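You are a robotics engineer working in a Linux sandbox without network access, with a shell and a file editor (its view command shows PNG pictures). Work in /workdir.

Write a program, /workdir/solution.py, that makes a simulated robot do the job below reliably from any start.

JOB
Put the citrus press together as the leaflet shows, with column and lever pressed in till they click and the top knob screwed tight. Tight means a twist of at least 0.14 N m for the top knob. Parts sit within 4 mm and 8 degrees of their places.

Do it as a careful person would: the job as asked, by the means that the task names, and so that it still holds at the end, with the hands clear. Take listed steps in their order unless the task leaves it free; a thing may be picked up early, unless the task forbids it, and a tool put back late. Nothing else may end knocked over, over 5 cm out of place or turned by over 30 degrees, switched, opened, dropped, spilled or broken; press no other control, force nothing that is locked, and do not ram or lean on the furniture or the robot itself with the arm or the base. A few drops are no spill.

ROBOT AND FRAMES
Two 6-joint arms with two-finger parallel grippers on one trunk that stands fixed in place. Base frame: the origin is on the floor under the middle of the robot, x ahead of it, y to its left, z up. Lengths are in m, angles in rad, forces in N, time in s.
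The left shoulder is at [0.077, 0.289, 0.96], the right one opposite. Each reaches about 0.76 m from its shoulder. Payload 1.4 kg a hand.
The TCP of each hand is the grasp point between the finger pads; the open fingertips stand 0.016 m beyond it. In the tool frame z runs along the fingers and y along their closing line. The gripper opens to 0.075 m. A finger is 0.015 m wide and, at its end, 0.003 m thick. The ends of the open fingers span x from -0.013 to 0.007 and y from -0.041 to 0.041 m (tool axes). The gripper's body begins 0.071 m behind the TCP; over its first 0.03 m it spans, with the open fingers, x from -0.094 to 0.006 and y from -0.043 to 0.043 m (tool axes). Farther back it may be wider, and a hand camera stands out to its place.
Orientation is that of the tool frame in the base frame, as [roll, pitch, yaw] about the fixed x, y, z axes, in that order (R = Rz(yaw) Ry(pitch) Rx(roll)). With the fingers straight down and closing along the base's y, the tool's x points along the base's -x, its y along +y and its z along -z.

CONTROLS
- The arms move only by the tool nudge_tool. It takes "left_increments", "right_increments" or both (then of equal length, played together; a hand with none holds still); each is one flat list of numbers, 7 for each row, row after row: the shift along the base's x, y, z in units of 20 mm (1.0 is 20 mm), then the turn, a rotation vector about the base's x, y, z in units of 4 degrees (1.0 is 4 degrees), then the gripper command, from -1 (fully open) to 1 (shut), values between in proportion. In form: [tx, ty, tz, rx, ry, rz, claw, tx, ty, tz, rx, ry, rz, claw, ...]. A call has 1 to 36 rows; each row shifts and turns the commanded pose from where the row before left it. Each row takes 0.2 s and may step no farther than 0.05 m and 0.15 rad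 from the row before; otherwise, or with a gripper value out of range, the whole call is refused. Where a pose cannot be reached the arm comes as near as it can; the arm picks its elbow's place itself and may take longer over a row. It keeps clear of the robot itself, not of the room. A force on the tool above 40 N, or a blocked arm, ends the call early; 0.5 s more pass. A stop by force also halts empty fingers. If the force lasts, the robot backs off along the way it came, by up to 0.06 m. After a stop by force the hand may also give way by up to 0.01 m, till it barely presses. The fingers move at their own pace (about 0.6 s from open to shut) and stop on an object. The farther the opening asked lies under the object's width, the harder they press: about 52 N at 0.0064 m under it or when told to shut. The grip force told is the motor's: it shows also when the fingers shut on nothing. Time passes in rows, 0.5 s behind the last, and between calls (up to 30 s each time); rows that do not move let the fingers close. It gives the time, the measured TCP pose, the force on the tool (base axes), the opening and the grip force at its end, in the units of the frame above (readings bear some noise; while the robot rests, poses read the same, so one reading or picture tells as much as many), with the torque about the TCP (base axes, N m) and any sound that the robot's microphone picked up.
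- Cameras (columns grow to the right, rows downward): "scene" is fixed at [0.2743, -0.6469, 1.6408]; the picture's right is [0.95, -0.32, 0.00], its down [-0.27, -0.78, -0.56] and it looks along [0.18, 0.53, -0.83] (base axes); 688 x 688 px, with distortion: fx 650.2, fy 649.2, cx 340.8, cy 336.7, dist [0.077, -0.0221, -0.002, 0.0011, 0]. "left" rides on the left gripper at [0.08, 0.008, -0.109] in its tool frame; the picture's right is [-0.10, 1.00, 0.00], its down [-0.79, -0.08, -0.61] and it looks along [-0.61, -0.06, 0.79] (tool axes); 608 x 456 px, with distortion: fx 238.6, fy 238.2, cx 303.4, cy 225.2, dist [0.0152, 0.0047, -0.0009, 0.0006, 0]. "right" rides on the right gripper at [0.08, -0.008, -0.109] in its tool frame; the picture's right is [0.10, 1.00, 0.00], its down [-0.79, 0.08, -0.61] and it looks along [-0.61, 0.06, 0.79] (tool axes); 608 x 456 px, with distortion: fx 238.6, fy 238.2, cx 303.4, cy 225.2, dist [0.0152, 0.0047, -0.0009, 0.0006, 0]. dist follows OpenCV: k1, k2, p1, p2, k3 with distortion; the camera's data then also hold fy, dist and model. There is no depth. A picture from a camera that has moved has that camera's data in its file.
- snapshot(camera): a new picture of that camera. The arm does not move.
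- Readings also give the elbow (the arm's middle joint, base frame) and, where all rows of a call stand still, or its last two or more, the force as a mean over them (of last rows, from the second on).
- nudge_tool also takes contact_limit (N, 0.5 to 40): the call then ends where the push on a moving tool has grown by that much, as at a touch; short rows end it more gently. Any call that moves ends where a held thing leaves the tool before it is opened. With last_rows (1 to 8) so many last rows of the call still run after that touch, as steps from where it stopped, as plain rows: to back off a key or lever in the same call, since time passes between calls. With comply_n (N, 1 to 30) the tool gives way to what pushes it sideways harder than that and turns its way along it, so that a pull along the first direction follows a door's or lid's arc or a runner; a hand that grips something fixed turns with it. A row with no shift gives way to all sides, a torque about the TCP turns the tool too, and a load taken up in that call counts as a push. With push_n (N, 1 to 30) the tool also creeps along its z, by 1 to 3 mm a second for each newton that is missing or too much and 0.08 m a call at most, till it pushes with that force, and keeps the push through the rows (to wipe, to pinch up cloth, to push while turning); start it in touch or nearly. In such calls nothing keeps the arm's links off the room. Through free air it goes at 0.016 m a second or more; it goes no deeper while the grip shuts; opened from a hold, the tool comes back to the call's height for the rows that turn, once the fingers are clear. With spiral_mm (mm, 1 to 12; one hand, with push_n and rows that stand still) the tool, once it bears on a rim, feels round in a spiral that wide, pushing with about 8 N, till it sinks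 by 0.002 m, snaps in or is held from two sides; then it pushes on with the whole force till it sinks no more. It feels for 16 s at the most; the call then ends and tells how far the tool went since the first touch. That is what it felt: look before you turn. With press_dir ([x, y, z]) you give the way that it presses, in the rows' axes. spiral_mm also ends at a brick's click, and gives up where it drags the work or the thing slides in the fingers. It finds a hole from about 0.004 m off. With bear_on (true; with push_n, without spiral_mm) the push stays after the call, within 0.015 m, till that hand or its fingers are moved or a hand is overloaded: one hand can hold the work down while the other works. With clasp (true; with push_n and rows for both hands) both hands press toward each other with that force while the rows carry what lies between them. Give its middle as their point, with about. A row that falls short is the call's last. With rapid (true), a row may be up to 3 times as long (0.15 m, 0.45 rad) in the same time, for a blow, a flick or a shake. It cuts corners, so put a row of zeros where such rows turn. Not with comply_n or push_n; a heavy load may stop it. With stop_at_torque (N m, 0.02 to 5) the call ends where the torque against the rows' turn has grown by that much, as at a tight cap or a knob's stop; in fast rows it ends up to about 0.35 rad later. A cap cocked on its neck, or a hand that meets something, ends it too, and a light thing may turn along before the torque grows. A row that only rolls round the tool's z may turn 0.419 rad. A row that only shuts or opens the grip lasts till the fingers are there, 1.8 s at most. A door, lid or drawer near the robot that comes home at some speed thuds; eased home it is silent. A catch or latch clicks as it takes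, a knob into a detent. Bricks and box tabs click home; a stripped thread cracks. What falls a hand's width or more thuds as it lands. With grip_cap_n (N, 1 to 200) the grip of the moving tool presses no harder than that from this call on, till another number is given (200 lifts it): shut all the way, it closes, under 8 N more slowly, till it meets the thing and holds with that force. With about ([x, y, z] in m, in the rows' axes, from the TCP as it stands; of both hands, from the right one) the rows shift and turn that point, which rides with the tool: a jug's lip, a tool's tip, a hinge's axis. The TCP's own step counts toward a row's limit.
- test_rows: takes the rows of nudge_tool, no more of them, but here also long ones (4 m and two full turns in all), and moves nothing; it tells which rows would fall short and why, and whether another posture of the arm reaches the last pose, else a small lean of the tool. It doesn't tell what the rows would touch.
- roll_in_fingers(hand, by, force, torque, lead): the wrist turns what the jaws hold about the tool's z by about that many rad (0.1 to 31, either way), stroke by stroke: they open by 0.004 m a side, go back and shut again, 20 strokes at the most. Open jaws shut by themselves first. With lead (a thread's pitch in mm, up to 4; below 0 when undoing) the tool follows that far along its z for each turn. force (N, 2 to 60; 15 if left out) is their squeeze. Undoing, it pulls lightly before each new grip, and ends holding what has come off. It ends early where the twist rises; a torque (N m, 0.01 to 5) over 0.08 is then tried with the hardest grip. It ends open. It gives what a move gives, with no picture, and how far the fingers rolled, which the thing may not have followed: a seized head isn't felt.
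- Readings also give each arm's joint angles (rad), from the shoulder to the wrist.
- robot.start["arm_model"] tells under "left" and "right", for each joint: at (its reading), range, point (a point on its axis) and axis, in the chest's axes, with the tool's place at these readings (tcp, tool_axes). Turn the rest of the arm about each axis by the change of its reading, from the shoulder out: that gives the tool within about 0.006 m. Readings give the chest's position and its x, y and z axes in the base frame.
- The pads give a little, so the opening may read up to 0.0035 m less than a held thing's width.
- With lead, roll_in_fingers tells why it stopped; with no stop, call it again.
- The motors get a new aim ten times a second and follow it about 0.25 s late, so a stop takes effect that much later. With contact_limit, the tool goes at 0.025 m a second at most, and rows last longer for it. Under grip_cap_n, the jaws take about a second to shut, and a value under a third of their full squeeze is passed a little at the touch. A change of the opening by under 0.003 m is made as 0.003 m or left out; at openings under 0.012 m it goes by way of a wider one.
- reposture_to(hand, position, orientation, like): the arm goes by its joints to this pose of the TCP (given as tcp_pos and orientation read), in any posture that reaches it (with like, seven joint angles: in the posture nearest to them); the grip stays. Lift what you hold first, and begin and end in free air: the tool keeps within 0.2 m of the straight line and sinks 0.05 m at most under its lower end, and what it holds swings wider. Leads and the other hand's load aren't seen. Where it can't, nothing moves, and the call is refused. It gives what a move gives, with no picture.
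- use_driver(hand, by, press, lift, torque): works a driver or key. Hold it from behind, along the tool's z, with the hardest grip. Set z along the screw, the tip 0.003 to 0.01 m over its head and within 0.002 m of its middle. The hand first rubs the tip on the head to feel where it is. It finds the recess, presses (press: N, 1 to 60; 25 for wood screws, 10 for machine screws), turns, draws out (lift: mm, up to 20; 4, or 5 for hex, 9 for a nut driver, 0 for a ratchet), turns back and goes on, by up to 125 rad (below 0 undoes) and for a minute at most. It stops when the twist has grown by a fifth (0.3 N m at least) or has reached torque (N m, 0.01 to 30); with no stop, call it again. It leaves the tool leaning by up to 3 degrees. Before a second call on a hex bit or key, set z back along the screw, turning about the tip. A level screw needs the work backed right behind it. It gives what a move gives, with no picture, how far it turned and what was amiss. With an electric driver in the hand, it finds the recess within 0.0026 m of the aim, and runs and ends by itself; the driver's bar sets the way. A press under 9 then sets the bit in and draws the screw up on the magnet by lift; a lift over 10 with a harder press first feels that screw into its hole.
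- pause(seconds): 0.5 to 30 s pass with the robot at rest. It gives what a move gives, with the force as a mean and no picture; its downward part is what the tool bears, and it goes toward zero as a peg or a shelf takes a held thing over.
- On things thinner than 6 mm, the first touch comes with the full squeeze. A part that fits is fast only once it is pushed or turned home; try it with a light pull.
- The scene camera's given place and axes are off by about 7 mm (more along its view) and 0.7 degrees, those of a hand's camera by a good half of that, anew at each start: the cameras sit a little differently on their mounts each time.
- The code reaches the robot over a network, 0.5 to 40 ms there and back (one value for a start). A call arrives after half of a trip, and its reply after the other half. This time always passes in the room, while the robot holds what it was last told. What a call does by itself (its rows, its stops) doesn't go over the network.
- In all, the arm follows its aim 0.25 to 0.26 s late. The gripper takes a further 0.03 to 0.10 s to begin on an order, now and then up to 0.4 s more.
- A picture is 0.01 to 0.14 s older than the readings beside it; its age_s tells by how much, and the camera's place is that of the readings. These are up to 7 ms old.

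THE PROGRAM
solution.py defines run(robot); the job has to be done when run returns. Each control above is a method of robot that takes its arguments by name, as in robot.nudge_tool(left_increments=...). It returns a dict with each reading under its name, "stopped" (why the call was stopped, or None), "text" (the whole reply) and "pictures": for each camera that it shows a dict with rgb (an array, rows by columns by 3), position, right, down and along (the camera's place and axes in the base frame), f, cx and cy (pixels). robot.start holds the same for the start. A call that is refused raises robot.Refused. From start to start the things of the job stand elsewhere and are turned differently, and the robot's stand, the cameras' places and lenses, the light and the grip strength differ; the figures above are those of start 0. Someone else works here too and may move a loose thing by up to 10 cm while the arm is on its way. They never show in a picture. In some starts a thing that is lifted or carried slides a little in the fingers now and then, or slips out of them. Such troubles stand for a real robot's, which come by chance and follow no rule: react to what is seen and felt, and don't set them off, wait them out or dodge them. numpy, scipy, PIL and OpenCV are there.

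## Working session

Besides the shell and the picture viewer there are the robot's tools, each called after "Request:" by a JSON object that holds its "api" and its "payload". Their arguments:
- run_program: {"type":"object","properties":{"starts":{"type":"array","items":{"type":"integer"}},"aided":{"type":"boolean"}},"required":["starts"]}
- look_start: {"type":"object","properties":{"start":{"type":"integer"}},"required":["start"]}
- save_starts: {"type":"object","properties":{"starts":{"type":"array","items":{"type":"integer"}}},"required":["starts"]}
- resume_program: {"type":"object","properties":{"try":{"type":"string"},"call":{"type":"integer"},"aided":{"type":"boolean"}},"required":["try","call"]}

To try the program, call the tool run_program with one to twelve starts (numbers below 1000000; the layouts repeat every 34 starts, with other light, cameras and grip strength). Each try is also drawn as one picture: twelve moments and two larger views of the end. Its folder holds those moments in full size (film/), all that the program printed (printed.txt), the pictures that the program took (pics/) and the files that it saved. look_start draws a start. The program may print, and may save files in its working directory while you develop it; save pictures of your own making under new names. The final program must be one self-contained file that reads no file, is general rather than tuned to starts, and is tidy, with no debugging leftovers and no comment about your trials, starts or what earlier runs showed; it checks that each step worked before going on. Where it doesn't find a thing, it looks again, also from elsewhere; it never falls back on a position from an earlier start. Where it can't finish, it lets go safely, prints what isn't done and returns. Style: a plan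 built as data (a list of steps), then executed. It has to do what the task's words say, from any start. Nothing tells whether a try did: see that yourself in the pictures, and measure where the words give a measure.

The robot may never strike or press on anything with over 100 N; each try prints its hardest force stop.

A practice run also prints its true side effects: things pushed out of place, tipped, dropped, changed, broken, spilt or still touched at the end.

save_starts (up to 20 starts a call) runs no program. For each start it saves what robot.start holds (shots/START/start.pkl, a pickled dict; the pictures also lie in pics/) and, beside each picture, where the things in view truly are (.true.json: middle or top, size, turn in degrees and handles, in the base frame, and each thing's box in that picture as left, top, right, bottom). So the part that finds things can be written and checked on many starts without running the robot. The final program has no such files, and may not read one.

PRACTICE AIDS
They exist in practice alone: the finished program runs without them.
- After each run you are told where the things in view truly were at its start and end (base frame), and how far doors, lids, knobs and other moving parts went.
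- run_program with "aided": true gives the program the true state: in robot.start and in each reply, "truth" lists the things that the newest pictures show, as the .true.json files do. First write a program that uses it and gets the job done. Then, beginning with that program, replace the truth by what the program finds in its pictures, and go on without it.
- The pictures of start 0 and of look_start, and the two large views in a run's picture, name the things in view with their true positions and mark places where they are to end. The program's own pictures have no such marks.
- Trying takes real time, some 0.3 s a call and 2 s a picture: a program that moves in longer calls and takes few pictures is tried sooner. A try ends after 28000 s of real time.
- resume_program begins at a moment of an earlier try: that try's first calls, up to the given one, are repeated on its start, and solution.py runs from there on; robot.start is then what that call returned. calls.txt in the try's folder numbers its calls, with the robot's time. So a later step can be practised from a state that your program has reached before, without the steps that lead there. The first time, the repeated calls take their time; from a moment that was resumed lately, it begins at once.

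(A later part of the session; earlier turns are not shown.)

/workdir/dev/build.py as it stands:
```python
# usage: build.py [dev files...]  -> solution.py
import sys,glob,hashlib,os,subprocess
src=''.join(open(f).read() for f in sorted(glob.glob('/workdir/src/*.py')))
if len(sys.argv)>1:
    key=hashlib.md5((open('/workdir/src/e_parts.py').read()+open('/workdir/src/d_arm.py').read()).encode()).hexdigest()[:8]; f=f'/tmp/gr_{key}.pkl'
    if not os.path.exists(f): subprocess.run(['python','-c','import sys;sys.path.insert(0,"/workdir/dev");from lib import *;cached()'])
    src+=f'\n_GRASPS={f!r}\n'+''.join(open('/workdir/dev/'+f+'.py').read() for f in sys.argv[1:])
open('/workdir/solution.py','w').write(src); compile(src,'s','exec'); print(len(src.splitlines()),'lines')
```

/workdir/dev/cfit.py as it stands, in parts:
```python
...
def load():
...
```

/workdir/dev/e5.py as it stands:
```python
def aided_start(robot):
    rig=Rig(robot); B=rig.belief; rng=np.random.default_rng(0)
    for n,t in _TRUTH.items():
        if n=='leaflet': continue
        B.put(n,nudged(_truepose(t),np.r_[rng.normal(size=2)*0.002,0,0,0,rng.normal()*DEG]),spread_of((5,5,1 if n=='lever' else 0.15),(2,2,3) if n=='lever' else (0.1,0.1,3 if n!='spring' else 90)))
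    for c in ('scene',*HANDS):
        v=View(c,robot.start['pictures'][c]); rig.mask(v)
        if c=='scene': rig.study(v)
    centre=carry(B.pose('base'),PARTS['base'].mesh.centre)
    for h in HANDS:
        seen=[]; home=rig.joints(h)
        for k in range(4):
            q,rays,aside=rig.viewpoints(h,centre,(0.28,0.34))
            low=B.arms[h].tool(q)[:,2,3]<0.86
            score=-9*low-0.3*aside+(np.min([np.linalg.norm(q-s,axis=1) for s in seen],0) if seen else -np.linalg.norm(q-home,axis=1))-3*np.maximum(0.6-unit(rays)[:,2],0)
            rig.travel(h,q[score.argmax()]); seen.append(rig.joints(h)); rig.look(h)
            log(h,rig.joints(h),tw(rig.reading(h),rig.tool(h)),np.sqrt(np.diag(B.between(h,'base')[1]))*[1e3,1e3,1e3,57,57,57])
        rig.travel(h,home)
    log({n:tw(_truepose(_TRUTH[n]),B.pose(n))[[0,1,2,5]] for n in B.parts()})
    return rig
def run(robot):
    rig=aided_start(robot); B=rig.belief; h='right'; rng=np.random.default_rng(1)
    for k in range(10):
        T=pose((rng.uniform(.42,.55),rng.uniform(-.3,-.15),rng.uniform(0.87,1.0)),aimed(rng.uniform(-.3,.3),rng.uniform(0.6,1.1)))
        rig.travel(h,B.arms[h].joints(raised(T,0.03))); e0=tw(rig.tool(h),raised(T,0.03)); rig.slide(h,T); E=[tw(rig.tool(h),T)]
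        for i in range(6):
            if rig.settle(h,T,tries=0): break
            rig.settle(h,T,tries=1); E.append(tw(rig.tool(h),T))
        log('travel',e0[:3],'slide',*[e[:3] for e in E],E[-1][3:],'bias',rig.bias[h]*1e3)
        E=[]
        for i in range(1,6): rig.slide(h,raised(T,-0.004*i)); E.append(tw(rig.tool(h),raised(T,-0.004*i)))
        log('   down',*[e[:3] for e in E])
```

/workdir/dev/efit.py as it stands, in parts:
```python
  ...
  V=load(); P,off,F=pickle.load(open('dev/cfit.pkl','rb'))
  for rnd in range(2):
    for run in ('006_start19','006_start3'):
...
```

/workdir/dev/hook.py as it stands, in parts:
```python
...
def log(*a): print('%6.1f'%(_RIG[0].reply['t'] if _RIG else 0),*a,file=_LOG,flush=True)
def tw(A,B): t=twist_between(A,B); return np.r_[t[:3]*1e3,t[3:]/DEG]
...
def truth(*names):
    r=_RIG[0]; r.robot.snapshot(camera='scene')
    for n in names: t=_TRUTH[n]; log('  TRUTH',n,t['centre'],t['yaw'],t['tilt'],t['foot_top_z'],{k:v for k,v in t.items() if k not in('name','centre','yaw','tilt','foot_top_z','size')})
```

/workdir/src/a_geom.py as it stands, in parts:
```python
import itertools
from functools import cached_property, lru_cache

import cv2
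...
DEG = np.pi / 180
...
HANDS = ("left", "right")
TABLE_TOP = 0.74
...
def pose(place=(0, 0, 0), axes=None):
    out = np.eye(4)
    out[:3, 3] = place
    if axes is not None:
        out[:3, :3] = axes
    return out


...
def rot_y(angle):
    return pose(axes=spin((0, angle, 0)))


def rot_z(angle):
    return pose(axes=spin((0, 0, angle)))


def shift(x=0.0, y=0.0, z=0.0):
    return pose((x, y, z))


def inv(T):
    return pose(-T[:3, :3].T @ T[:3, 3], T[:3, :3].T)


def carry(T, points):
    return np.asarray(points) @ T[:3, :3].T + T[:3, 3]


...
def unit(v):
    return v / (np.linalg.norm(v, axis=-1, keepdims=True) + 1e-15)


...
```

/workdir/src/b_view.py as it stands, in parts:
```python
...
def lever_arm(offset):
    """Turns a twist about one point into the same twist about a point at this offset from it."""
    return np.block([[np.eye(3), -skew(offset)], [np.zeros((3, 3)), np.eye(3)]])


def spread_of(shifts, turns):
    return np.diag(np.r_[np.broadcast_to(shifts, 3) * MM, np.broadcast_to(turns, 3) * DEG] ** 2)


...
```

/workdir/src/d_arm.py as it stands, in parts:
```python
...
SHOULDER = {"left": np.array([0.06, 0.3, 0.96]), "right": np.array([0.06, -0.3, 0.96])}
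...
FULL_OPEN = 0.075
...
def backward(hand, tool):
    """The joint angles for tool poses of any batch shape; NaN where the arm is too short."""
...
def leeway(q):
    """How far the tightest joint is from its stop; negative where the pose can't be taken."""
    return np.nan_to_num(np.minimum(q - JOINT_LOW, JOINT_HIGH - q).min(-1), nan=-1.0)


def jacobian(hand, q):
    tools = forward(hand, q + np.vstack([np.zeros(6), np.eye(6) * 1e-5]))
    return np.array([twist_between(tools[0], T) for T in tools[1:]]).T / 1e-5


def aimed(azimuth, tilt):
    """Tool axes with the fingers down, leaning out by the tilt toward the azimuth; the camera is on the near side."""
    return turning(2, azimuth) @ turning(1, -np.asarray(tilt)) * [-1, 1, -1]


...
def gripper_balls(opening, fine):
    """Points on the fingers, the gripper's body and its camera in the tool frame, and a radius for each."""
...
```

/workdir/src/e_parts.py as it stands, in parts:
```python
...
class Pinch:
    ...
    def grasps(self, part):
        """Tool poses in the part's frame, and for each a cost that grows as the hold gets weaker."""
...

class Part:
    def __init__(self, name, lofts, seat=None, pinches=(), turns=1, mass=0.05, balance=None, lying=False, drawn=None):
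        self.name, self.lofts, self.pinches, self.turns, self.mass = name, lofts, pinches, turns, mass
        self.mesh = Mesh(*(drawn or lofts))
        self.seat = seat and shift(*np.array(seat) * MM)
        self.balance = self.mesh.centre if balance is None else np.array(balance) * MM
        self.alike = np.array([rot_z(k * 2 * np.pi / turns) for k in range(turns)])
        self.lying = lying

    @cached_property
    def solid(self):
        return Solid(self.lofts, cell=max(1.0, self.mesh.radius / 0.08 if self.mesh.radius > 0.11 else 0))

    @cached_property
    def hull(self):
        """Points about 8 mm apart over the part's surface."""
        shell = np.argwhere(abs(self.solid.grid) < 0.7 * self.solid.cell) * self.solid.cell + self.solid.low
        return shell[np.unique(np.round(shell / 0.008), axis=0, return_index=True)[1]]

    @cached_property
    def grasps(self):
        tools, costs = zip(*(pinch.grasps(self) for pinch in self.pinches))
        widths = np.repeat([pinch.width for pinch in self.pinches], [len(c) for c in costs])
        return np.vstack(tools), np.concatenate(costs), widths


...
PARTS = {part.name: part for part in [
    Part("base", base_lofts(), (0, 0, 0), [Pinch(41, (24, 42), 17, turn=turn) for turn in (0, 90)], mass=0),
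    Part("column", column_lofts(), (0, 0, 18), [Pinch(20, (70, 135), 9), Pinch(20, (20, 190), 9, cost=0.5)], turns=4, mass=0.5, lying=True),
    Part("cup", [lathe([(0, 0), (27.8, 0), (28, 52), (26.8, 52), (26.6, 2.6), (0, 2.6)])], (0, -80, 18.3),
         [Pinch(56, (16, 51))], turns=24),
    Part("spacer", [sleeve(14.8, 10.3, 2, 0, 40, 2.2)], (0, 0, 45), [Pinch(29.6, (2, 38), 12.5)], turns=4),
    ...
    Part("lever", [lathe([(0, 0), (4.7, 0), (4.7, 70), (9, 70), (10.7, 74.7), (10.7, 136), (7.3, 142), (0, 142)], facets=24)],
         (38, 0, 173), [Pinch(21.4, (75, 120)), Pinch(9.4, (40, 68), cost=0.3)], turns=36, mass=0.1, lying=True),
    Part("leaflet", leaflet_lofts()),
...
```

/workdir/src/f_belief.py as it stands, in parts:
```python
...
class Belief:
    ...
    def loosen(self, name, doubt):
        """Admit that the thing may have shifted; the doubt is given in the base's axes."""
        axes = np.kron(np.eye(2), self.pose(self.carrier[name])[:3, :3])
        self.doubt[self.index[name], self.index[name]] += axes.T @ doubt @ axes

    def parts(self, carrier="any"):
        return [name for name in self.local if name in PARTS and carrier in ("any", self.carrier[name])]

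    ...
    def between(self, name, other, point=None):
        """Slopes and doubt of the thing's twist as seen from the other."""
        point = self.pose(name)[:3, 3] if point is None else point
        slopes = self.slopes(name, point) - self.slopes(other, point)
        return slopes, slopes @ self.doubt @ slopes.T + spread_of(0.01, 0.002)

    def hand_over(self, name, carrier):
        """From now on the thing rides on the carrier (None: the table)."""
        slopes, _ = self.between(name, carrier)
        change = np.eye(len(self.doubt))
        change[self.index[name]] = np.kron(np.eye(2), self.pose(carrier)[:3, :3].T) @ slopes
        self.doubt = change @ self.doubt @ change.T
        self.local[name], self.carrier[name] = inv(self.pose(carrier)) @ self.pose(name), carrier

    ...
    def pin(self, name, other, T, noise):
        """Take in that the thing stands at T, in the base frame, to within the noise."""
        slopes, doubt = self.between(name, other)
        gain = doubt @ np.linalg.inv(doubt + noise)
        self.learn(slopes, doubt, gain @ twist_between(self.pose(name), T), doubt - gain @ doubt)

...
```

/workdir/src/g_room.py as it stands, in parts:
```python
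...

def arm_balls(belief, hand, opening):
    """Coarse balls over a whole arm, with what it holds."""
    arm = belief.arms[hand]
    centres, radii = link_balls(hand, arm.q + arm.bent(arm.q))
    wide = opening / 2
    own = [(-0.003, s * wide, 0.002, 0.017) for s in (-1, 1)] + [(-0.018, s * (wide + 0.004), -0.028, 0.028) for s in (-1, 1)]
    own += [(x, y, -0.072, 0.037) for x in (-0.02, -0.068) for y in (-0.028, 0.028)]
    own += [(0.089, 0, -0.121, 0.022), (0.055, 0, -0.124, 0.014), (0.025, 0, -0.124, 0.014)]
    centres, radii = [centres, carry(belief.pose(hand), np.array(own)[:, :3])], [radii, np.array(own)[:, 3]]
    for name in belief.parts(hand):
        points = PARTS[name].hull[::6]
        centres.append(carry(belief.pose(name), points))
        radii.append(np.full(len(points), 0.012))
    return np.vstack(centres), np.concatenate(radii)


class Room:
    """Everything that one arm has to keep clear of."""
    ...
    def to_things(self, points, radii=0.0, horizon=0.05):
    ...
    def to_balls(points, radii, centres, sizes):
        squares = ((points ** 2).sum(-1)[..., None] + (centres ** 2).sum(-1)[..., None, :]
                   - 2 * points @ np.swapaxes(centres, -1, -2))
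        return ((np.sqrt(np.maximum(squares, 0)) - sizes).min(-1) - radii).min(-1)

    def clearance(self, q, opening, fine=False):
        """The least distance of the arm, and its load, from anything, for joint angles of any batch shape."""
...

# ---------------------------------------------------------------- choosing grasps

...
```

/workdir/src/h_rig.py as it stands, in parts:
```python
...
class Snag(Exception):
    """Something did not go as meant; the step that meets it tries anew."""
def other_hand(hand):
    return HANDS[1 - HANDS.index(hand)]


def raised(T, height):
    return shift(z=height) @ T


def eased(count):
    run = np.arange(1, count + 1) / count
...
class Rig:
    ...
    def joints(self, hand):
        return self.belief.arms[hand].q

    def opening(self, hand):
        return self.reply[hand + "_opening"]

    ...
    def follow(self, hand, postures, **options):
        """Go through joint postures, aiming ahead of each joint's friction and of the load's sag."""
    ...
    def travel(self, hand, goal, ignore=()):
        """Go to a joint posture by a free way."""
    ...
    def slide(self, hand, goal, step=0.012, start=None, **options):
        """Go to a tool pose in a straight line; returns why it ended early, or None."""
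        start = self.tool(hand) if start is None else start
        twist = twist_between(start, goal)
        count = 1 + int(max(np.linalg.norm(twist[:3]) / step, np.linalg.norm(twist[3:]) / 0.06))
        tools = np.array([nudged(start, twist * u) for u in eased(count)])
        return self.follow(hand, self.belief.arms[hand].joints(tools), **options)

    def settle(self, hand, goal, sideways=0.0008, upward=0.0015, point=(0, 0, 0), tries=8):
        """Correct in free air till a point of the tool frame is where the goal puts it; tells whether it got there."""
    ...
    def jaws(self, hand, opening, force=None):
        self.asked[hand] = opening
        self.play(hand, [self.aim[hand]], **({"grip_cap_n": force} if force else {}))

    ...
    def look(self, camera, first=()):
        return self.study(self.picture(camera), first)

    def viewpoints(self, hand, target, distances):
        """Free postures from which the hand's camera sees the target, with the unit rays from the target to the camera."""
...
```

```bash
cd /workdir; python - <<'E'
import re
s=open('src/g_room.py').read()
s=s[:s.index('# ---------------------------------------------------------------- choosing grasps')].rstrip()+'\n'
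open('src/g_room.py','w').write(s)
E
cat > src/g_ways.py <<'E'


# ---------------------------------------------------------------- choosing grasps

PICK_RISE, PICK_GAP, DROP_GAP = 0.06, 0.014, 0.010


def jaw_gap(width, extra):
    return min(FULL_OPEN, width + extra)


def raised(T, height):
    return shift(z=height) @ T


class Access:
    """What it costs one hand to go straight down to a part with each of some grasps, for each of some poses of the part."""

    def __init__(self, room, grasps, widths, poses, rise, extra, spare=0.06):
        self.room, self.grasps, self.widths, self.poses, self.extra = room, grasps, widths, poses, extra
        self.heights = np.linspace(0, rise, 3 + int(rise / 0.04))
        self.tools = poses[None] @ grasps[:, None]
        self.cost = np.full(self.tools.shape[:2], np.inf)
        self.stage = np.zeros(self.cost.shape, int)
        points, radii = gripper_balls(0.03, False)
        able = self.tools[..., 2, 2] < 0.1
        able[able] = (self.tools[able][:, 2, :3] @ points.T + self.tools[able][:, 2, 3:] - radii).min(1) > TABLE_TOP
        q = self.postures(self.tools[able], self.heights[[0, len(self.heights) // 2, -1]])
        room_left = leeway(q).min(1)
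        awkward = 3 * np.maximum(0.35 - room_left, 0) + 0.1 * np.nan_to_num(q[:, 0, 4:] ** 2).sum(1)
        self.cost[able] = np.where(room_left > spare, awkward, np.inf)

    def postures(self, tools, heights):
        return self.room.arm.joints(tools[:, None] + heights[:, None, None] * np.outer(np.eye(4)[2], np.eye(4)[3]))

    def firm_up(self, rows, columns):
        """Take these entries one stage further: a rough look at the lowest pose first, then a close one along the way."""
        stages = np.where(np.isfinite(self.cost[rows, columns]), self.stage[rows, columns], 2)
        stages[(stages == 1) & (np.cumsum(stages == 1) > 40)] = 2
        for width, fine in itertools.product(np.unique(self.widths[rows]), (0, 1)):
            chosen = (self.widths[rows] == width) & (stages == fine)
            at = rows[chosen], columns[chosen]
            if chosen.any():
                q = self.postures(self.tools[at], self.heights if fine else self.heights[:1])
                clear = self.room.clearance(q, jaw_gap(width, self.extra), bool(fine)).min(1)
                price = 2 * np.maximum(1 - clear / 0.014, 0) ** 2 if fine else 0
                self.cost[at] += np.where(clear > 0.002, price, np.inf)
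                self.stage[at] += 1


def cheapest_grasps(price, accesses, count=1):
    """The grasps with the least total cost over the accesses, fully checked, as rows and their totals."""
    for _ in range(80):
        total = price + sum(access.cost.min(1) for access in accesses)
        rows = np.argsort(total)[:400]
        rows = rows[np.isfinite(total[rows])]
        checked = np.ones(len(rows), bool)
        for access in accesses:
            checked &= access.stage[rows, access.cost[rows].argmin(1)] == 2
        if checked[:count].all():
            break
        for access in accesses:
            access.firm_up(rows, access.cost[rows].argmin(1))
    return rows[checked][:count], total[rows[checked][:count]]


@dataclass
class Leg:
    """One carry. The grasp is the tool's pose in the part's frame turned by `variant`, and so is the goal."""
    hand: str
    grasp: np.ndarray
    width: float
    variant: np.ndarray
    goal: np.ndarray
    cost: float
    final: bool


class Ways:
    """The ways to get one part to its seat: at once, or by way of a free spot on the table."""

    def __init__(self, belief, name, seat, rise, area, held=None):
        self.part, self.seat, self.area = PARTS[name], seat, area
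        self.rooms = {hand: Room(belief, hand, [name]) for hand in HANDS}
        self.rise, self.held, self.lies = rise, held, belief.pose(name)
        grasps, self.price, widths = self.part.grasps
        self.sinks = {hand: Access(room, grasps, widths, seat @ self.part.alike, rise, DROP_GAP) for hand, room in self.rooms.items()}
        self.sources = {hand: Access(room, grasps, widths, self.lies @ self.part.alike, PICK_RISE, PICK_GAP)
                        for hand, room in self.rooms.items() if not held}
        self.in_hand = held and inv(belief.local[name] @ held.variant)

    def best(self):
        direct = self.direct()
        if direct and direct.cost < 4:
            return direct
        legs = [leg for leg in (direct, self.by_table()) if leg]
        return min(legs, key=lambda leg: leg.cost, default=None)

    def leg(self, hand, row, goal, cost, final):
        if self.held:
            return Leg(hand, self.in_hand, self.held.width, self.held.variant, goal, cost, final)
        source = self.sources[hand]
        return Leg(hand, source.grasps[row], source.widths[row], self.part.alike[source.cost[row].argmin()], goal, cost, final)

    def held_access(self, poses, rise, spare):
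        return Access(self.rooms[self.held.hand], self.in_hand[None], np.array([self.held.width]), poses, rise, DROP_GAP, spare)

    def direct(self):
        legs = []
        for hand in [self.held.hand] if self.held else HANDS:
            sink = self.held_access(self.seat @ self.part.alike, self.rise, 0.02) if self.held else self.sinks[hand]
            found = cheapest_grasps(np.zeros(1), [sink]) if self.held else cheapest_grasps(self.price, [self.sources[hand], sink])
            legs += [self.leg(hand, row, sink.poses[sink.cost[row].argmin()], cost, True) for row, cost in zip(*found)]
        return min(legs, key=lambda leg: leg.cost, default=None)

    def spots(self, count=260):
        """Poses in which the part can rest clear of all else, each in several like variants, and a cost for each."""
        chance = np.random.default_rng(2)
        low, high = self.area.min(0), self.area.max(0)
        rest = self.part.rests[0]
        outline = carry(rest, self.part.hull[::3])
        middle = shift(*-carry(rest, self.part.balance)[:2])
        spots, costs = [], []
        for _ in range(12 * count):
            spot = shift(*chance.uniform(low, high), TABLE_TOP) @ rot_z(chance.uniform(-np.pi, np.pi)) @ middle
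            points = carry(spot, outline)
            if all(cv2.pointPolygonTest(self.area, tuple(p), False) > 0 for p in points[::5, :2]):
                free = self.rooms["left"].to_things(points)
                if free > 0.02:
                    spots.append(spot @ rest)
                    costs.append(25 * (0.05 - free))
            if len(spots) == count:
                break
        variants = self.part.alike[::max(1, self.part.turns // (4 if abs(rest[2, 2]) < 0.9 else 12))]
        return np.reshape(spots, (-1, 1, 4, 4)) @ variants, np.array(costs)

    def by_table(self):
        spots, crowding = self.spots()
        if not len(spots):
            return None
        poses = spots.reshape(-1, 4, 4)

        def onward(hand, end, rise, extra):
            rows, price = cheapest_grasps(self.price, [end], 120)
            return hand, rows, price, Access(self.rooms[hand], end.grasps[rows], end.widths[rows], poses, rise, extra)

        firsts = ([(self.held.hand, [0], np.zeros(1), self.held_access(poses, 0.04, 0.06))] if self.held else
                  [onward(hand, self.sources[hand], 0.04, DROP_GAP) for hand in HANDS])
        seconds = [onward(hand, self.sinks[hand], PICK_RISE, PICK_GAP) for hand in HANDS]
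        sides = [[option for option in side if len(option[1])] for side in (firsts, seconds)]
        if not all(sides):
            return None
        for _ in range(60):
            tables = [np.vstack([price[:, None] + access.cost for _, _, price, access in side]) for side in sides]
            tables = [table.reshape(len(table), len(spots), -1) for table in tables]
            total = crowding + sum(table.min((0, 2)) for table in tables)
            ranked = np.argsort(total)[:60]
            ranked = ranked[np.isfinite(total[ranked])]
            if not len(ranked):
                return None
            sure, chosen = True, []
            for side, table in zip(sides, tables):
                lines, variant = np.divmod(table[:, ranked].transpose(1, 0, 2).reshape(len(ranked), -1).argmin(1), spots.shape[1])
                columns = ranked * spots.shape[1] + variant
                for hand, rows, _, access in side:
                    mine = (lines >= 0) & (lines < len(rows))
                    if mine[0]:
                        sure &= access.stage[lines[0], columns[0]] == 2
                        chosen.append((hand, rows[lines[0]], poses[columns[0]]))
                    access.firm_up(lines[mine], columns[mine])
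                    lines = lines - len(rows)
            if sure:
                return self.leg(*chosen[0], total[ranked[0]] + 1, False)
        return None
E
python - <<'E'
s=open('/workdir/src/a_geom.py').read()
s=s.replace("import itertools\nfrom functools","import itertools\nfrom dataclasses import dataclass\nfrom functools")
open('/workdir/src/a_geom.py','w').write(s)
s=open('/workdir/src/h_rig.py').read()
s=s.replace('''def raised(T, height):
    return shift(z=height) @ T


''','')
open('/workdir/src/h_rig.py','w').write(s)
E
cat dev/cadm.py | head -60; python -c "
import json
for t in json.load(open('shots/0/pics/000_scene.true.json'))['things']: print(t)" | cut -c1-330
```

```text
import sys; sys.path.insert(0,'/workdir/src')
from a_geom import *
P0=dict(
 base=dict(hx=65,y0=-155,y1=35,rc=30,h=16,bev=2,foot=2,bh=20,bore=10.6,brc=2,top=45,bb=2,floor=12,cy=-80,ro=33,ri=29.5,rh=19),
 ring=dict(half=19,bore=10.7,rc=2,h=27,bev=2,foot=2,cy=-80,ro=41,ri=33.5,rl=0.01,rh=18,nw=8,nl=2,nh=18),
 head=dict(half=20,bore=10.7,rc=2,h=45,bev=2.5,foot=2.5,cy=-80,nw=7,nl=15,nh=38,ny=-50,r0=36,r1=35,r2=30,r3=21,r4=10,dh=42,hx=35,hy=0.01,ho=10,hi=5.5,hh=38,hl=16,fx=45,fy=12,fl=1),
 spacer=dict(half=15,bore=10.7,rc=1.5,h=40,bev=1.5,foot=1.5),
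 buffer=dict(half=17,bore=10.7,rc=2.5,h=16,bev=2.5,foot=2.5),
 cup=dict(ro=28,ri=26.8,h=52,fl=2,rb=27.5),
 funnel=dict(ro=39.5,ri=37.8,h=42,led=32,rl=30,zc=24,rs=12,zs=6,zo=28,rn=32,zn=20,rb=14,zb=6),
 strainer=dict(ro=35.5,t=2.5,r0=24.5,r1=23.5,r2=19,r3=10,h=41),
 knob=dict(r=17,h=24,bev=2,zl=6,rn=10),
 spring=dict(ro=18,ri=16,h=48),
 column=dict(half=10,c0=1.5,cz=1.5,top=200,tz=204,th=7,rs=4,h=216),
 lever=dict(rp=5,lp=72,rg=11,c=3,h=142,ct=5,cb=3,cz=5),
)
def lofts(n,p):
    globals().update({'_'+k:v for k,v in p.items()})
    if n=='base':
        plate=bevelled(_hx,(_y1-_y0)/2,_rc,0,_h,_bev,y=(_y1+_y0)/2,facets=6,foot=_foot)
        plate=[r*np.c_[1-_tap*(r[:,1]+55)/10000,np.ones((len(r),2))] for r in plate]
        return [capped(plate),
          [oblong(_bore,_bore,0,_h+.01)]+[oblong(_bl,_bl,_brc,_h+.01)]+bevelled(_bh,_bh,_brc,_h+.01,_top,_bb,foot=0)[1:]+[oblong(_bore,_bore,0,z) for z in (_top,_h+.01)],
          lathe([(_ri,_h+.01),(_ro,_h+.01),(_ro,_rh),(_ri,_rh),(_ri,_h+.01)],y=_cy)]
    if n=='ring':
        return [sleeve(_half,_bore,_rc,0,_h,_bev,_foot),lathe([(_ri,_rl),(_ro,_rl),(_ro,_rh),(_ri,_rh),(_ri,_rl)],y=_cy),capped(bevelled(_nw,14,1,_nl,_nh,1,y=-29,foot=0))]
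    if n=='head':
        return [sleeve(_half,_bore,_rc,0,_h,_bev,_foot),capped(bevelled(_nw,(-15-_ny)/2,2,_nl,_nh,2,y=(-15+_ny)/2)),
          lathe([(0,0),(_r0,0),(_r1,_dh*.25),(_r2,_dh*.55),(_r3,_dh*.8),(_r4,_dh*.95),(0,_dh)],y=_cy),
          lathe([(0,_hl),(_ho,_hl),(_ho,_hh),(_hi,_hh),(_hi,_hl+1),(0,_hl+1)],x=_hx,y=_hy,facets=24),
          capped(bevelled((_fx-18)/2,_fy,1,_fl,_hl,1,x=(_fx+18)/2))]
    if n in('spacer','buffer'): return [sleeve(_half,_bore,_rc,0,_h,_bev,_foot)]
    if n=='cup': return [lathe([(0,0),(_rb,0),(_ro,_h),(_ri,_h),(_ri-_ro+_rb,_fl),(0,_fl)])]
    if n=='funnel': return [lathe([(_rs,0),(_rb,0),(_rb,_zb),(_rn,_zn),(_ro,_zo),(_ro,_h),(_ri,_h),(_ri,_led),(_rl,_led),(_rl,_zc),(_rs,_zs),(_rs,0)])]
    if n=='strainer': return [lathe([(0,0),(_ro,0),(_ro,_t),(_r0,_t),(_r1,13),(_r2,25),(_r3,36),(0,_h)])]
    if n=='knob': return [lathe([(0,0),(_rn,0),(_rn,_zl),(_r,_zl),(_r,_h-_bev),(_r-_bev,_h),(0,_h)])]
    if n=='spring': return [lathe([(_ri,0),(_ro,0),(_ro,_h),(_ri,_h),(_ri,0)])]
    if n=='column': return [capped([oblong(a,a,0,z,facets=1) for a,z in((_half-_c0,0),(_half,_cz),(_half,_top),(_th,_tz))]),lathe([(0,_tz+.01),(_rs,_tz+.01),(_rs,_h),(0,_h)],facets=16)]
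    if n=='lever': return [lathe([(0,0),(_rp,0),(_rp,_lp),(_rg-_cb,_lp),(_rg,_lp+_c),(_rg,_h-_cz),(_rg-_ct,_h),(0,_h)],facets=24)]
P0['base']=dict(hx=60,tap=15,y0=-151,y1=39,rc=30,h=15,bev=3,foot=3,bh=20,bl=21,bore=10.3,brc=3,top=45,bb=3,cy=-80,ro=34,ri=30,rh=19)
P0['ring'].update(bore=10.3,rc=3,bev=3,foot=3,ri=34,rh=20,nh=20,nl=0.5)
P0['head'].update(bore=10.3,rc=3,bev=3,foot=3,nw=8,nh=35.5,r0=35.5,hx=38,ho=10.7,hi=5.3,hh=34,hl=13,fx=49,fy=11)
P0['funnel'].update(led=29,rl=32,zc=20,rs=14,zo=27,rn=32,zn=16,rb=16)
P0['buffer'].update(bore=10.3,rc=3.5,bev=3.5,foot=3.5); P0['spacer'].update(bore=10.3,rc=2,bev=2,foot=2)
P0['knob'].update(r=17.5,zl=7.5,rn=11.5); P0['column'].update(top=202,tz=204,th=8); P0['lever'].update(lp=70,ct=3.5,cb=2)
NAME={'press base':'base','ring arm':'ring','press head':'head','square spacer':'spacer','rubber buffer':'buffer','juice cup':'cup','juice funnel':'funnel','strainer cone':'strainer','top knob':'knob','return spring':'spring','square column':'column','press lever':'lever'}
CEN={'base':(0,-56,22.5),'ring':(0,-51,13.5),'head':(5,-48.5,22.5),'column':(0,0,108),'lever':(0,0,71)}
def truepose(t,flip=1):
    n=NAME[t['name']]; c=np.array(CEN.get(n,(0,0,t['size'][2]*500)))*MM
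    R=rot_z(t['yaw']*DEG)
    if n=='column': R=R@rot_y(-np.pi/2)
    if n=='lever': R=R@rot_x(-np.pi/2)@rot_z(0)
    ctr=np.array(t['centre']); 
    if n not in('column','lever') and abs(t['foot_top_z'][0]-0.74)<0.0006: ctr[2]=0.74+c[2]
    return shift(*ctr)@R@shift(*-c)
{'name': 'press base', 'centre': [0.563, -0.081, 0.762], 'size': [0.131, 0.19, 0.045], 'yaw': 101.0, 'tilt': 0, 'foot_top_z': [0.74, 0.785], 'box': [328, 274, 452, 364]}
{'name': 'juice cup', 'centre': [0.572, -0.224, 0.766], 'size': [0.056, 0.056, 0.052], 'yaw': 5.0, 'tilt': 0, 'foot_top_z': [0.74, 0.792], 'box': [409, 361, 450, 409]}
{'name': 'square spacer', 'centre': [0.714, 0.016, 0.76], 'size': [0.03, 0.03, 0.04], 'yaw': -6.0, 'tilt': 0, 'foot_top_z': [0.74, 0.78], 'box': [438, 237, 462, 266]}
{'name': 'ring arm', 'centre': [0.558, 0.236, 0.753], 'size': [0.082, 0.14, 0.027], 'yaw': 124.0, 'tilt': 0, 'foot_top_z': [0.74, 0.767], 'box': [295, 163, 358, 219]}
{'name': 'juice funnel', 'centre': [0.434, -0.239, 0.761], 'size': [0.079, 0.079, 0.042], 'yaw': -49.0, 'tilt': 0, 'foot_top_z': [0.74, 0.782], 'box': [320, 391, 372, 443]}
{'name': 'strainer cone', 'centre': [0.32, -0.44, 0.76], 'size': [0.071, 0.071, 0.041], 'yaw': -45.0, 'tilt': 0, 'foot_top_z': [0.74, 0.781], 'box': [289, 558, 338, 616]}
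{'name': 'return spring', 'centre': [0.326, -0.031, 0.764], 'size': [0.036, 0.036, 0.048], 'yaw': -121.0, 'tilt': 0, 'foot_top_z': [0.74, 0.788], 'box': [226, 310, 252, 345]}
{'name': 'press head', 'centre': [0.506, -0.416, 0.762], 'size': [0.085, 0.137, 0.045], 'yaw': 20.0, 'tilt': 0, 'foot_top_z': [0.74, 0.785], 'box': [402, 469, 477, 576]}
{'name': 'rubber buffer', 'centre': [0.481, 0.04, 0.748], 'size': [0.034, 0.034, 0.016], 'yaw': 88.0, 'tilt': 0, 'foot_top_z': [0.74, 0.756], 'box': [307, 267, 331, 289]}
{'name': 'square column', 'centre': [0.392, 0.081, 0.75], 'size': [0.02, 0.02, 0.216], 'yaw': 96.0, 'tilt': 90, 'foot_top_z': [0.74, 0.76], 'box': [236, 224, 288, 320]}
{'name': 'top knob', 'centre': [0.714, -0.085, 0.752], 'size': [0.036, 0.036, 0.024], 'yaw': 171.0, 'tilt': 0, 'foot_top_z': [0.74, 0.764], 'box': [461, 287, 486, 309]}
{'name': 'press lever', 'centre': [0.648, -0.373, 0.751], 'size': [0.022, 0.022, 0.142], 'yaw': -144.0, 'tilt': 90, 'foot_top_z': [0.738, 0.764], 'box': [471, 434, 566, 497]}
```

```bash
cd /workdir; python - <<'E'
s=open('src/e_parts.py').read()
s=s.replace("turns=1, mass=0.05, balance=None, lying=False, drawn=None):","turns=1, mass=0.05, balance=None, rests=(UPRIGHT,), drawn=None):")
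s=s.replace("        self.lying = lying\n","        self.rests = [shift(z=-carry(rest, self.mesh.points)[:, 2].min()) @ rest for rest in rests]\n")
s=s.replace("class Part:","UPRIGHT, LYING = np.eye(4), rot_y(-np.pi / 2)\n\n\nclass Part:")
s=s.replace("mass=0.5, lying=True","mass=0.5, rests=[LYING]").replace("mass=0.1, lying=True","mass=0.1, rests=[LYING]")
open('src/e_parts.py','w').write(s)
E
cat > src/j_hands.py <<'E'


# ---------------------------------------------------------------- taking and setting down

PARKED = {"left": np.array([0.35, -0.45, 1.9, 1.4, 0, 0]), "right": np.array([-0.35, -0.45, 1.9, 1.4, 0, 0])}


class Hands:
    """Takes parts up, looks at them in the fingers and sets them down."""

    def __init__(self, rig):
        self.rig, self.belief = rig, rig.belief
        self.name, self.held = None, None

    def park(self, hand):
        if abs(self.rig.joints(hand) - PARKED[hand]).max() > 0.1:
            self.rig.travel(hand, PARKED[hand])

    def reach(self, hand, tool, ignore=()):
        q = self.belief.arms[hand].joints(tool)
        if leeway(q) < 0:
            raise Snag("out of reach")
        self.rig.travel(hand, q, ignore)

    def in_fingers(self, shifts, turns):
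        """A doubt of the held part that is given about the TCP and in the tool's axes."""
        tool = self.rig.tool(self.held.hand)
        change = lever_arm(self.belief.pose(self.name)[:3, 3] - tool[:3, 3]) @ np.kron(np.eye(2), tool[:3, :3])
        return change @ spread_of(shifts, turns) @ change.T

    def take(self, name, leg, force):
        rig, belief, hand = self.rig, self.belief, leg.hand

        def grasp(height=0.0):
            return raised(belief.pose(name) @ leg.variant @ leg.grasp, height)

        self.park(other_hand(hand))
        rig.jaws(hand, jaw_gap(leg.width, PICK_GAP), 200)
        self.reach(hand, grasp(PICK_RISE))
        for height, margin in ((0.025, 3.0), (0.0, 1.0)):
            belief.loosen(name, spread_of((margin, margin, 0), (0, 0, margin * (PARTS[name].turns < 9))))
            fit = rig.look(hand, [name]).get(name)
            if fit and fit.seen > 30 and not fit.good:
                raise Snag(f"the {name} is not where it was")
            ended = rig.slide(hand, grasp(height))
            if ended:
                raise Snag(ended)
        rig.settle(hand, grasp(), 0.0012, 0.0015, tries=3)
        rig.jaws(hand, 0.0, force)
        if not -0.005 < rig.opening(hand) - leg.width < 0.003 or rig.opening(hand) < 0.0005:
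            raise Snag(f"the fingers did not close on the {name}")
        self.name, self.held = name, leg
        belief.hand_over(name, hand)
        belief.loosen(name, self.in_fingers((0.5, 3, 0.5), (3, 1, 3)))
        belief.pin(name, hand, rig.tool(hand) @ inv(leg.variant @ leg.grasp), self.in_fingers((50, 0.3, 50), (0.7, 50, 0.7)))
        belief.arms[hand].load = PARTS[name].mass
        ended = rig.slide(hand, grasp(PICK_RISE))
        if ended:
            raise Snag(ended)
        self.look_at_held()

    def look_at_held(self):
        self.belief.loosen(self.name, self.in_fingers((1.5, 0.1, 1.5), (0.3, 2.5, 0.3)))
        return self.rig.look(self.held.hand, [self.name])

    def tool_for(self, goal):
        return goal @ inv(self.belief.local[self.name] @ self.held.variant)

    def let_go(self):
        rig, hand, name = self.rig, self.held.hand, self.name
        self.belief.hand_over(name, None)
        self.belief.arms[hand].load = 0.0
        rig.jaws(hand, jaw_gap(self.held.width, PICK_GAP), 200)
        self.name, self.held = None, None

    def watch(self, hand, target, worker):
        """Bring the free hand's camera to where it sees the target past the working arm, from another side than that arm's own."""
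        rig = self.rig
        q, rays, aside = rig.viewpoints(hand, target, (0.17, 0.22, 0.28, 0.36))
        centres, radii = arm_balls(self.belief, worker, rig.opening(worker), loaded=False)
        lines = target + unit(rays)[:, None] * np.linspace(0.025, 0.2, 12)[:, None]
        past = np.minimum(Room.to_balls(lines, 0.0, centres, radii), 0.02)
        own = unit(self.belief.pose(worker + " camera")[:3, 3] - target)
        score = (60 * past - 6 * np.linalg.norm(rays, axis=1) - 1.5 * abs(unit(rays) @ own) - 0.4 * aside
                 - 2 * abs(unit(rays)[:, 2] - 0.3) - 0.1 * np.linalg.norm(q - rig.joints(hand), axis=1))
        for k in np.argsort(-score)[:3]:
            try:
                rig.travel(hand, q[k])
                return True
            except Snag:
                continue
        return False
E
python - <<'E'
s=open('/workdir/src/g_room.py').read()
s=s.replace('''def arm_balls(belief, hand, opening):
    """Coarse balls over a whole arm, with what it holds."""''','''def arm_balls(belief, hand, opening, loaded=True):
    """Coarse balls over a whole arm, and what it holds."""''')
s=s.replace("    for name in belief.parts(hand):\n        points = PARTS[name].hull[::6]","    for name in belief.parts(hand) if loaded else ():\n        points = PARTS[name].hull[::6]")
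open('/workdir/src/g_room.py','w').write(s)
s=open('/workdir/dev/e5.py').read()
open('/workdir/dev/aid.py','w').write(s[:s.index('def run(robot)')].replace("range(4)","range(2)").replace("rig.travel(h,home)","rig.travel(h,PARKED[h])"))
E
cat > dev/e6.py <<'E'
def wrench(rig,h):
    r=rig.reply; k=[k for k in r if k.startswith(h) and 'mean' in k]
    return np.r_[r[h+'_wrist_force'],r[h+'_moment']]
def run(robot):
    rig=aided_start(robot); B=rig.belief; H=Hands(rig); name='column'
    area=cv2.convexHull(np.vstack([carry(B.pose(n),PARTS[n].hull)[:,:2] for n in B.parts()]).astype(np.float32))[:,0]
    seat=lambda: B.pose('base')@PARTS[name].seat
    t=time.time(); leg=Ways(B,name,seat(),0.045,area).best(); log('leg',leg.hand,leg.cost,leg.final,leg.grasp[:3,3]*1e3,time.time()-t)
    H.take(name,leg,200); h=leg.hand
    log('opening',rig.opening(h),'inhand',tw(leg.grasp,inv(B.local[name]@leg.variant)),wrench(rig,h))
    leg=Ways(B,name,seat(),0.045,area,H.held).best(); log('leg',leg.hand,leg.cost,leg.final)
    turn=inv(seat())@leg.goal
    at=lambda z: H.tool_for(raised(seat()@turn,z))
    def state(z): 
        T=B.pose(name)@leg.variant; sd=np.sqrt(np.diag(B.between(name,'base')[1]))*[1e3,1e3,1e3,57,57,57]
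        log('  z',round(z*1e3),'off',tw(seat()@turn,T),'sd',sd,'F',wrench(rig,h))
    H.reach(h,at(0.045)); H.look_at_held(); state(0.045)
    rig.slide(h,at(0.035)); rig.settle(h,at(0.035)); state(0.035); rig.look(h); state(0.035)
    o=other_hand(h); H.watch(o,carry(B.pose('base'),(0,0,0.05)),h); rig.look(o); state(0.035)
    tip=B.local[name][:3,3]
    rig.settle(h,at(0.032),point=tip); state(0.032)
    for z in (0.026,0.02,0.012,0.006,0,-0.005):
        rig.slide(h,at(z),step=0.003); state(z)
    rig.look(o); state(0); truth(name,'base')
    H.let_go(); truth(name); B.loosen(name,spread_of((1,1,3),(1,1,1))); rig.look(o); log(tw(seat()@turn,B.pose(name)@leg.variant))
    rig.slide(h,raised(rig.tool(h),0.04)); 
    H.park(o)
    rig.jaws(h,0.0,200)
    top=carry(B.pose(name),(0,0,0.216))
    for tilt in np.arange(0,80,5)*DEG:
        R=aimed(np.arctan2(*(top-SHOULDER[h])[1::-1]),tilt); T=pose(top-R@[0,0,0.014],R)
        if leeway(B.arms[h].joints(raised(T,0.03)))>0.1: break
    log('tilt',tilt/DEG); H.reach(h,raised(T,0.03)); rig.settle(h,raised(T,0.01))
    np.set_printoptions(precision=2)
    for z in np.arange(0.005,-0.06,-0.005):
        e=rig.follow(h,[B.arms[h].joints(raised(T,z))]); q=rig.joints(h); W=wrench(rig,h)
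        log('z',round(z*1e3),tw(T,rig.tool(h)),'dq',(backward(h,rig.aim[h])-q)*1e3,'tau',jacobian(h,q).T@W,'F',W[:3])
        if e or rig.sounds or np.linalg.norm(tw(T,rig.tool(h))[:2])>6: break
    truth(name); log(rig.reply['text'])
    rig.slide(h,raised(T,0.04)); truth(name)
E
python dev/build.py hook aid e6
```

```text
1565 lines
```

Request:
{"api": "run_program", "payload": {"starts": [8], "aided": true}}

```text
start 8: the program ran to its end; ended at 105 s after 70 calls; force stops 0; side effects: press column is still touched; picture: runs/012_start8/film.png
truly, at the start (base frame, m): press base middle [0.465, -0.072, 0.762], turned -84.0 degrees; juice cup middle [0.301, -0.059, 0.766], turned -102.0 degrees; square spacer middle [0.401, 0.043, 0.76], turned -80.0 degrees; ring arm middle [0.521, 0.15, 0.753], turned 179.0 degrees; juice funnel middle [0.417, -0.22, 0.761], turned -123.0 degrees; strainer cone middle [0.324, -0.391, 0.76], turned -95.0 degrees; return spring middle [0.28, 0.136, 0.764], turned -78.0 degrees; press head middle [0.457, -0.392, 0.762], turned 165.0 degrees; rubber buffer middle [0.61, 0.256, 0.748], turned -74.0 degrees; square column middle [0.337, 0.16, 0.75], turned 91.0 degrees; top knob middle [0.556, -0.226, 0.752], turned 46.0 degrees; press lever middle [0.653, -0.321, 0.751], turned 179.0 degrees
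truly, at the end (base frame, m): press base middle [0.463, -0.073, 0.762], turned -84.0 degrees; juice cup middle [0.301, -0.059, 0.766], turned -102.0 degrees; square spacer middle [0.401, 0.043, 0.76], turned -80.0 degrees; ring arm middle [0.521, 0.15, 0.753], turned 179.0 degrees; juice funnel middle [0.417, -0.22, 0.761], turned -123.0 degrees; strainer cone middle [0.324, -0.391, 0.76], turned -95.0 degrees; return spring middle [0.28, 0.136, 0.764], turned -78.0 degrees; press head middle [0.457, -0.392, 0.762], turned 165.0 degrees; rubber buffer middle [0.61, 0.256, 0.748], turned -74.0 degrees; square column middle [0.505, -0.056, 0.968], turned -38.0 degrees; top knob middle [0.556, -0.226, 0.752], turned 46.0 degrees; press lever middle [0.653, -0.321, 0.751], turned 179.0 degrees; press leaflet middle [0.817, -0.061, 0.873], turned -88.0 degrees
```

```bash
cd /workdir; cat $(ls -d runs/* | tail -1)/log.txt | cut -c1-230
```

```text
   0.0  look 0 scene hea:0.65/1.4 bas:0.70/0.3 rin:0.82/0.8 lev:0.76/0.5 col:0.78/0.7 spa:0.81/0.8 spr:0.53/0.4 str:0.93/0.4 buf:0.74/0.5
   4.5  look 2 left bas:0.72/2.1 rin:0.83/1.2 spa:0.78/1.0 fun:0.67/1.3 hea:0.63/0.7 buf:0.76/0.6 kno:0.73/0.4 lev:0.68/0.7
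   4.5 left [-0.6  0.5  1.3  1.   0.2 -0.4] [-2.9 -5.9  6.5 -2.5 -2.6  0.4] [1.1 0.8 0.8 0.2 0.2 0.3]
  10.9  look 4 left bas:0.75/1.0 spa:0.79/1.3 col:0.65/1.5 spr:0.48/1.4 fun:0.71/0.4 hea:0.59/0.4 cup:0.65/0.8 kno:0.71/1.3 str:0.54/0.9
  10.9 left [-0.5  0.8  1.1  1.4 -0.5  1.8] [ 0.2 -4.8  2.8 -2.  -2.5  0.5] [0.6 0.6 0.5 0.2 0.2 0.2]
  21.3  look 7 right bas:0.73/0.9 cup:0.59/3.0 fun:0.72/1.5 kno:0.63/1.3 rin:0.64/0.7 spa:0.69/0.5 col:0.55/0.7 spr:0.38/0.8 lev:0.82/0.3 buf:0.64/0.2
  21.3 right [ 0.3  0.1  1.9  0.7  0.3 -0.6] [-1.9 -6.2 -2.5 -0.6  2.6 -0.5] [0.7 0.7 0.6 0.2 0.2 0.2]
  27.0  look 9 right bas:0.67/1.7 rin:0.84/0.9 cup:0.61/0.9 fun:0.64/1.0 hea:0.47/0.7 spa:0.80/1.5 str:0.63/0.7 kno:0.73/0.2 lev:0.61/0.5
  27.0 right [ 0.9  0.8  1.1  1.3 -0.7  1.7] [ 3.9 -9.9 -1.9 -2.1  1.3 -0.4] [0.5 0.5 0.4 0.2 0.2 0.2]
  31.7 {'base': array([-0. , -0.2,  0. ,  0.3]), 'cup': array([-0.8, -0.4,  0. ,  0.8]), 'spacer': array([-0.1,  0.1, -0. , -0.5]), 'ring arm': array([ 0.7,  1. ,  0. , -0.2]), 'funnel': array([-0.6, -0.5,  0.1,  0.2]), 'strainer'
  31.7 leg left 0.8222769222216137 True [ -0.   19.  108.8] 0.3309500217437744
  38.5  look 13 left rin:0.84/1.7 bas:0.82/0.5 col:0.58/0.6 spr:0.56/0.4
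  39.9  look 15 left rin:0.79/2.1 col:0.57/1.5 bas:0.81/0.8 spr:0.52/0.7
  43.7  look 19 left rin:0.84/0.8 bas:0.82/1.1 spr:0.54/1.1 col:0.71/1.1
  43.7 opening 0.0197 inhand [-0.1 -0.9 -0.6 -1.8 -0.1 -0.1] [ 0.  -0.2 -2.9  0.  -0.  -0. ]
  43.7 leg left 0.10732207135300664 True
  50.9  look 21 left bas:0.76/1.5 col:0.72/2.6 kno:0.62/2.0 lev:0.64/1.0
  50.9   z 45 off [-8.   6.5 28.5  1.9  3.  -1.2] sd [1.6 0.3 0.7 0.2 1.  0.7] F [-1.3  2.3 -1.7  0.   0.1 -0.1]
  55.9   z 35 off [-1.   0.7 33.4  0.1  0.3  0.1] sd [1.6 0.5 0.7 0.2 1.  0.7] F [-0.3  1.8 -2.   0.   0.   0. ]
  55.9  look 28 left bas:0.59/2.6 col:0.78/1.1 lev:0.58/2.2 kno:0.71/1.1
  55.9   z 35 off [-0.4  1.8 33.5  0.2  0.8  0.2] sd [1.3 0.3 0.5 0.2 0.8 0.7] F [-0.3  1.8 -2.   0.   0.   0. ]
  61.8  look 30 right bas:0.73/1.8 fun:0.59/1.0 cup:0.70/2.5 col:0.50/5.1 rin:0.64/1.1 spa:0.49/0.7 spr:0.53/0.6 buf:0.76/0.7
  61.8   z 35 off [ 0.   1.7 33.3  0.4 -2.  -0.2] sd [0.4 0.3 0.3 0.2 0.2 0.5] F [-1.9  0.7 -2.1  0.   0.   0. ]
  65.8   z 32 off [-0.5  0.1 30.9 -0.   0.3 -0. ] sd [0.6 0.5 0.5 0.2 0.2 0.5] F [ 2.  -1.5 -2.8  0.   0.1  0.1]
  66.8   z 26 off [-0.5  1.  28.2  0.1  0.1  0. ] sd [0.6 0.5 0.5 0.2 0.2 0.5] F [-0.3  0.6 -2.   0.   0.1 -0. ]
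  67.9   z 20 off [-0.   0.2 24.7 -0.  -0.   0.1] sd [0.6 0.5 0.5 0.2 0.2 0.5] F [ 0.1 -0.1 -1.4  0.   0.1 -0. ]
  69.5   z 12 off [ 0.4  0.4 13.3 -0.3 -0.1 -0. ] sd [0.6 0.5 0.5 0.2 0.2 0.5] F [ 3.7 -5.4 -3.4  0.1  0.   0. ]
  70.6   z 6 off [ 0.1 -0.   9.7 -0.2 -0.1 -0.1] sd [0.6 0.5 0.5 0.2 0.2 0.5] F [-2.1  1.4 -0.5  0.   0.1 -0. ]
  71.9   z 0 off [-0.  -0.2  3.7 -0.2 -0.1 -0. ] sd [0.6 0.6 0.5 0.2 0.2 0.5] F [-1.4  0.8 -1.9  0.   0.1  0. ]
  73.1   z -5 off [ 0.4 -0.8  1.7 -0.3 -0.2 -0.1] sd [0.6 0.6 0.6 0.2 0.2 0.5] F [-0.8  0.5 -0.2  0.   0.2 -0. ]
  73.1  look 42 right bas:0.70/0.9 fun:0.60/0.6 cup:0.72/1.0 col:0.50/1.3 rin:0.57/0.5 spa:0.51/0.6 spr:0.54/0.4 buf:0.77/0.3
  73.1   z 0 off [ 0.6 -1.   2.  -0.2 -0.3 -0.6] sd [0.4 0.5 0.5 0.2 0.2 0.4] F [-0.8  0.5 -0.2  0.   0.2 -0. ]
  73.1   TRUTH column [0.519, -0.066, 0.867] 7.0 0 [0.759, 0.975] {}
  73.1   TRUTH base [0.465, -0.072, 0.762] -84.0 0 [0.74, 0.785] {}
  74.2   TRUTH column [0.519, -0.066, 0.867] 7.0 0 [0.759, 0.975] {}
  74.2  look 46 right bas:0.71/0.8 fun:0.58/0.4 cup:0.73/0.6 rin:0.56/0.4 spa:0.50/0.6 col:0.52/0.6 spr:0.54/0.3 buf:0.78/0.3
  74.2 [ 0.8 -1.2  1.4  0.1 -0.3 -1.1]
  82.3 tilt 45.0
  93.6 z 5 [-0.28 -1.51  5.91 -0.07 -0.08 -0.31] dq [  1.48 -15.88 -15.37 -25.03  -3.29   1.97] tau [-0.03  2.95  3.67  2.64 -0.02 -0.01] F [-7.6  5.9 -5.8]
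  94.4 z 0 [ 0.95  1.19  0.52  0.06 -0.05  0.05] dq [ -1.14 -13.62 -19.91 -24.74   0.25  -2.12] tau [-0.18 -0.45 -2.35 -2.44 -0.1   0.06] F [ 8.9 -7.1  1.3]
  95.1 z -5 [-0.17  0.45 -5.32  0.14  0.19 -0.08] dq [ -2.57 -15.65 -17.49 -29.17   2.04  -2.01] tau [-0.09  1.36  0.27 -0.42 -0.02  0.  ] F [ 2.7 -2.3 -2.3]
  95.8 z -10 [ -0.68   0.33 -12.1    0.15   0.18  -0.2 ] dq [ -3.06 -12.52 -30.06 -19.74   5.59  -3.11] tau [ 0.15  0.33 -0.53 -0.77  0.04  0.04] F [ 3.3 -2.2 -0.6]
  96.6 z -15 [ -0.44  -0.28 -15.71   0.14   0.19  -0.2 ] dq [ -2.79 -16.64 -17.34 -28.37   5.18  -2.62] tau [0.45 1.67 1.33 0.6  0.11 0.01] F [-0.4  1.3 -3. ]
  97.3 z -20 [ -0.91  -1.39 -20.67   0.     0.01  -0.31] dq [ -0.42 -13.68 -24.43 -20.23   5.29  -2.6 ] tau [ 0.07  0.11 -1.75 -1.9   0.04  0.02] F [ 7.7 -5.9 -0.1]
  98.0 z -25 [  0.86   0.54 -23.55   0.     0.01  -0.14] dq [ -2.23 -15.37 -13.17 -29.81   6.39  -3.83] tau [-0.78  0.24 -1.77 -1.97 -0.24 -0.06] F [ 7.2 -7.3 -0.4]
  98.8 z -30 [  0.34   0.52 -29.47   0.07   0.1   -0.14] dq [ -4.51 -15.09 -16.21 -29.06   5.9   -3.33] tau [-0.25  0.98  0.32 -0.12 -0.06 -0.02] F [ 1.2 -1.5 -1.7]
  99.5 z -35 [ -0.4    0.29 -34.97   0.07   0.1   -0.14] dq [ -4.09 -12.62 -22.44 -25.3    5.09  -2.41] tau [-0.43  0.84  0.44  0.06 -0.1   0.  ] F [ 0.1 -1.  -1.5]
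 100.2 z -40 [  0.02  -0.4  -39.13  -0.07  -0.08  -0.2 ] dq [ -3.72 -11.07 -21.72 -22.29   5.58  -2.82] tau [-0.02  0.84  0.23 -0.14 -0.02  0.01] F [ 1.4 -1.1 -1.5]
 101.0 z -45 [  0.34  -0.41 -41.93   0.05  -0.25  -0.11] dq [ -2.82  -7.74 -13.83 -29.26   1.33  -3.61] tau [-0.14  0.52 -0.11 -0.34 -0.04  0.  ] F [ 1.7 -1.6 -1. ]
 101.7 z -50 [ -0.46  -0.22 -48.74  -0.    -0.13  -0.23] dq [ -2.07  -0.45 -24.81 -21.87   0.74  -3.81] tau [ 0.31  0.52  0.03 -0.2   0.09  0.02] F [ 1.6 -0.6 -1. ]
 102.4 z -55 [  0.22   0.27 -53.8    0.21   0.06  -0.19] dq [ -2.6   -5.51 -12.26 -33.58   3.83  -4.78] tau [0.5  0.96 0.77 0.35 0.12 0.01] F [ 0.1  1.  -1.6]
 102.4   TRUTH column [0.502, -0.054, 0.866] -38.0 22 [0.763, 0.97] {}
 102.4 t: 102.4
left_tcp_pos: [0.5181, -0.0569, 0.9215]
left_orientation: [3.123, 0.723, 2.454]
left_wrist_force: [0.1, 1.0, -1.6]
left_moment: [0.0, 0.05, 0.01]
left_opening: 0.0197
left_grasp_force: 51.0
left_joint angles: [0.665, 0.768, 0.0, 1.119, 0.532, 1.574, -0.017]
left_elbow: [0.22, 0.1751, 1.15]
right_tcp_pos: [0.2176, -0.3575, 1.0448]
right_orientation: [3.14, 0.294, 2.791]
right_wrist_force: [0.5, 0.0, 0.0]
right_moment: [0.01, -0.04, 0.04]
right_opening: 0.0751
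right_grasp_force: 0.0
right_joint angles: [-0.353, -0.45, 0.0, 1.897, 1.401, 1.567, -0.002]
right_elbow: [-0.0288, -0.2671, 1.198]
left joints allow a turn about the tool's z of: [2.094, -2.094]
chest position: [0.0, -0.0, 0.9601]
chest axes: [[1.0, 0.0, 0.0], [0.0, 1.0, 0.0], [0.0, 0.0, 1.0]]
 104.6   TRUTH column [0.505, -0.056, 0.968] -38.0 21 [0.864, 1.073] {}
```

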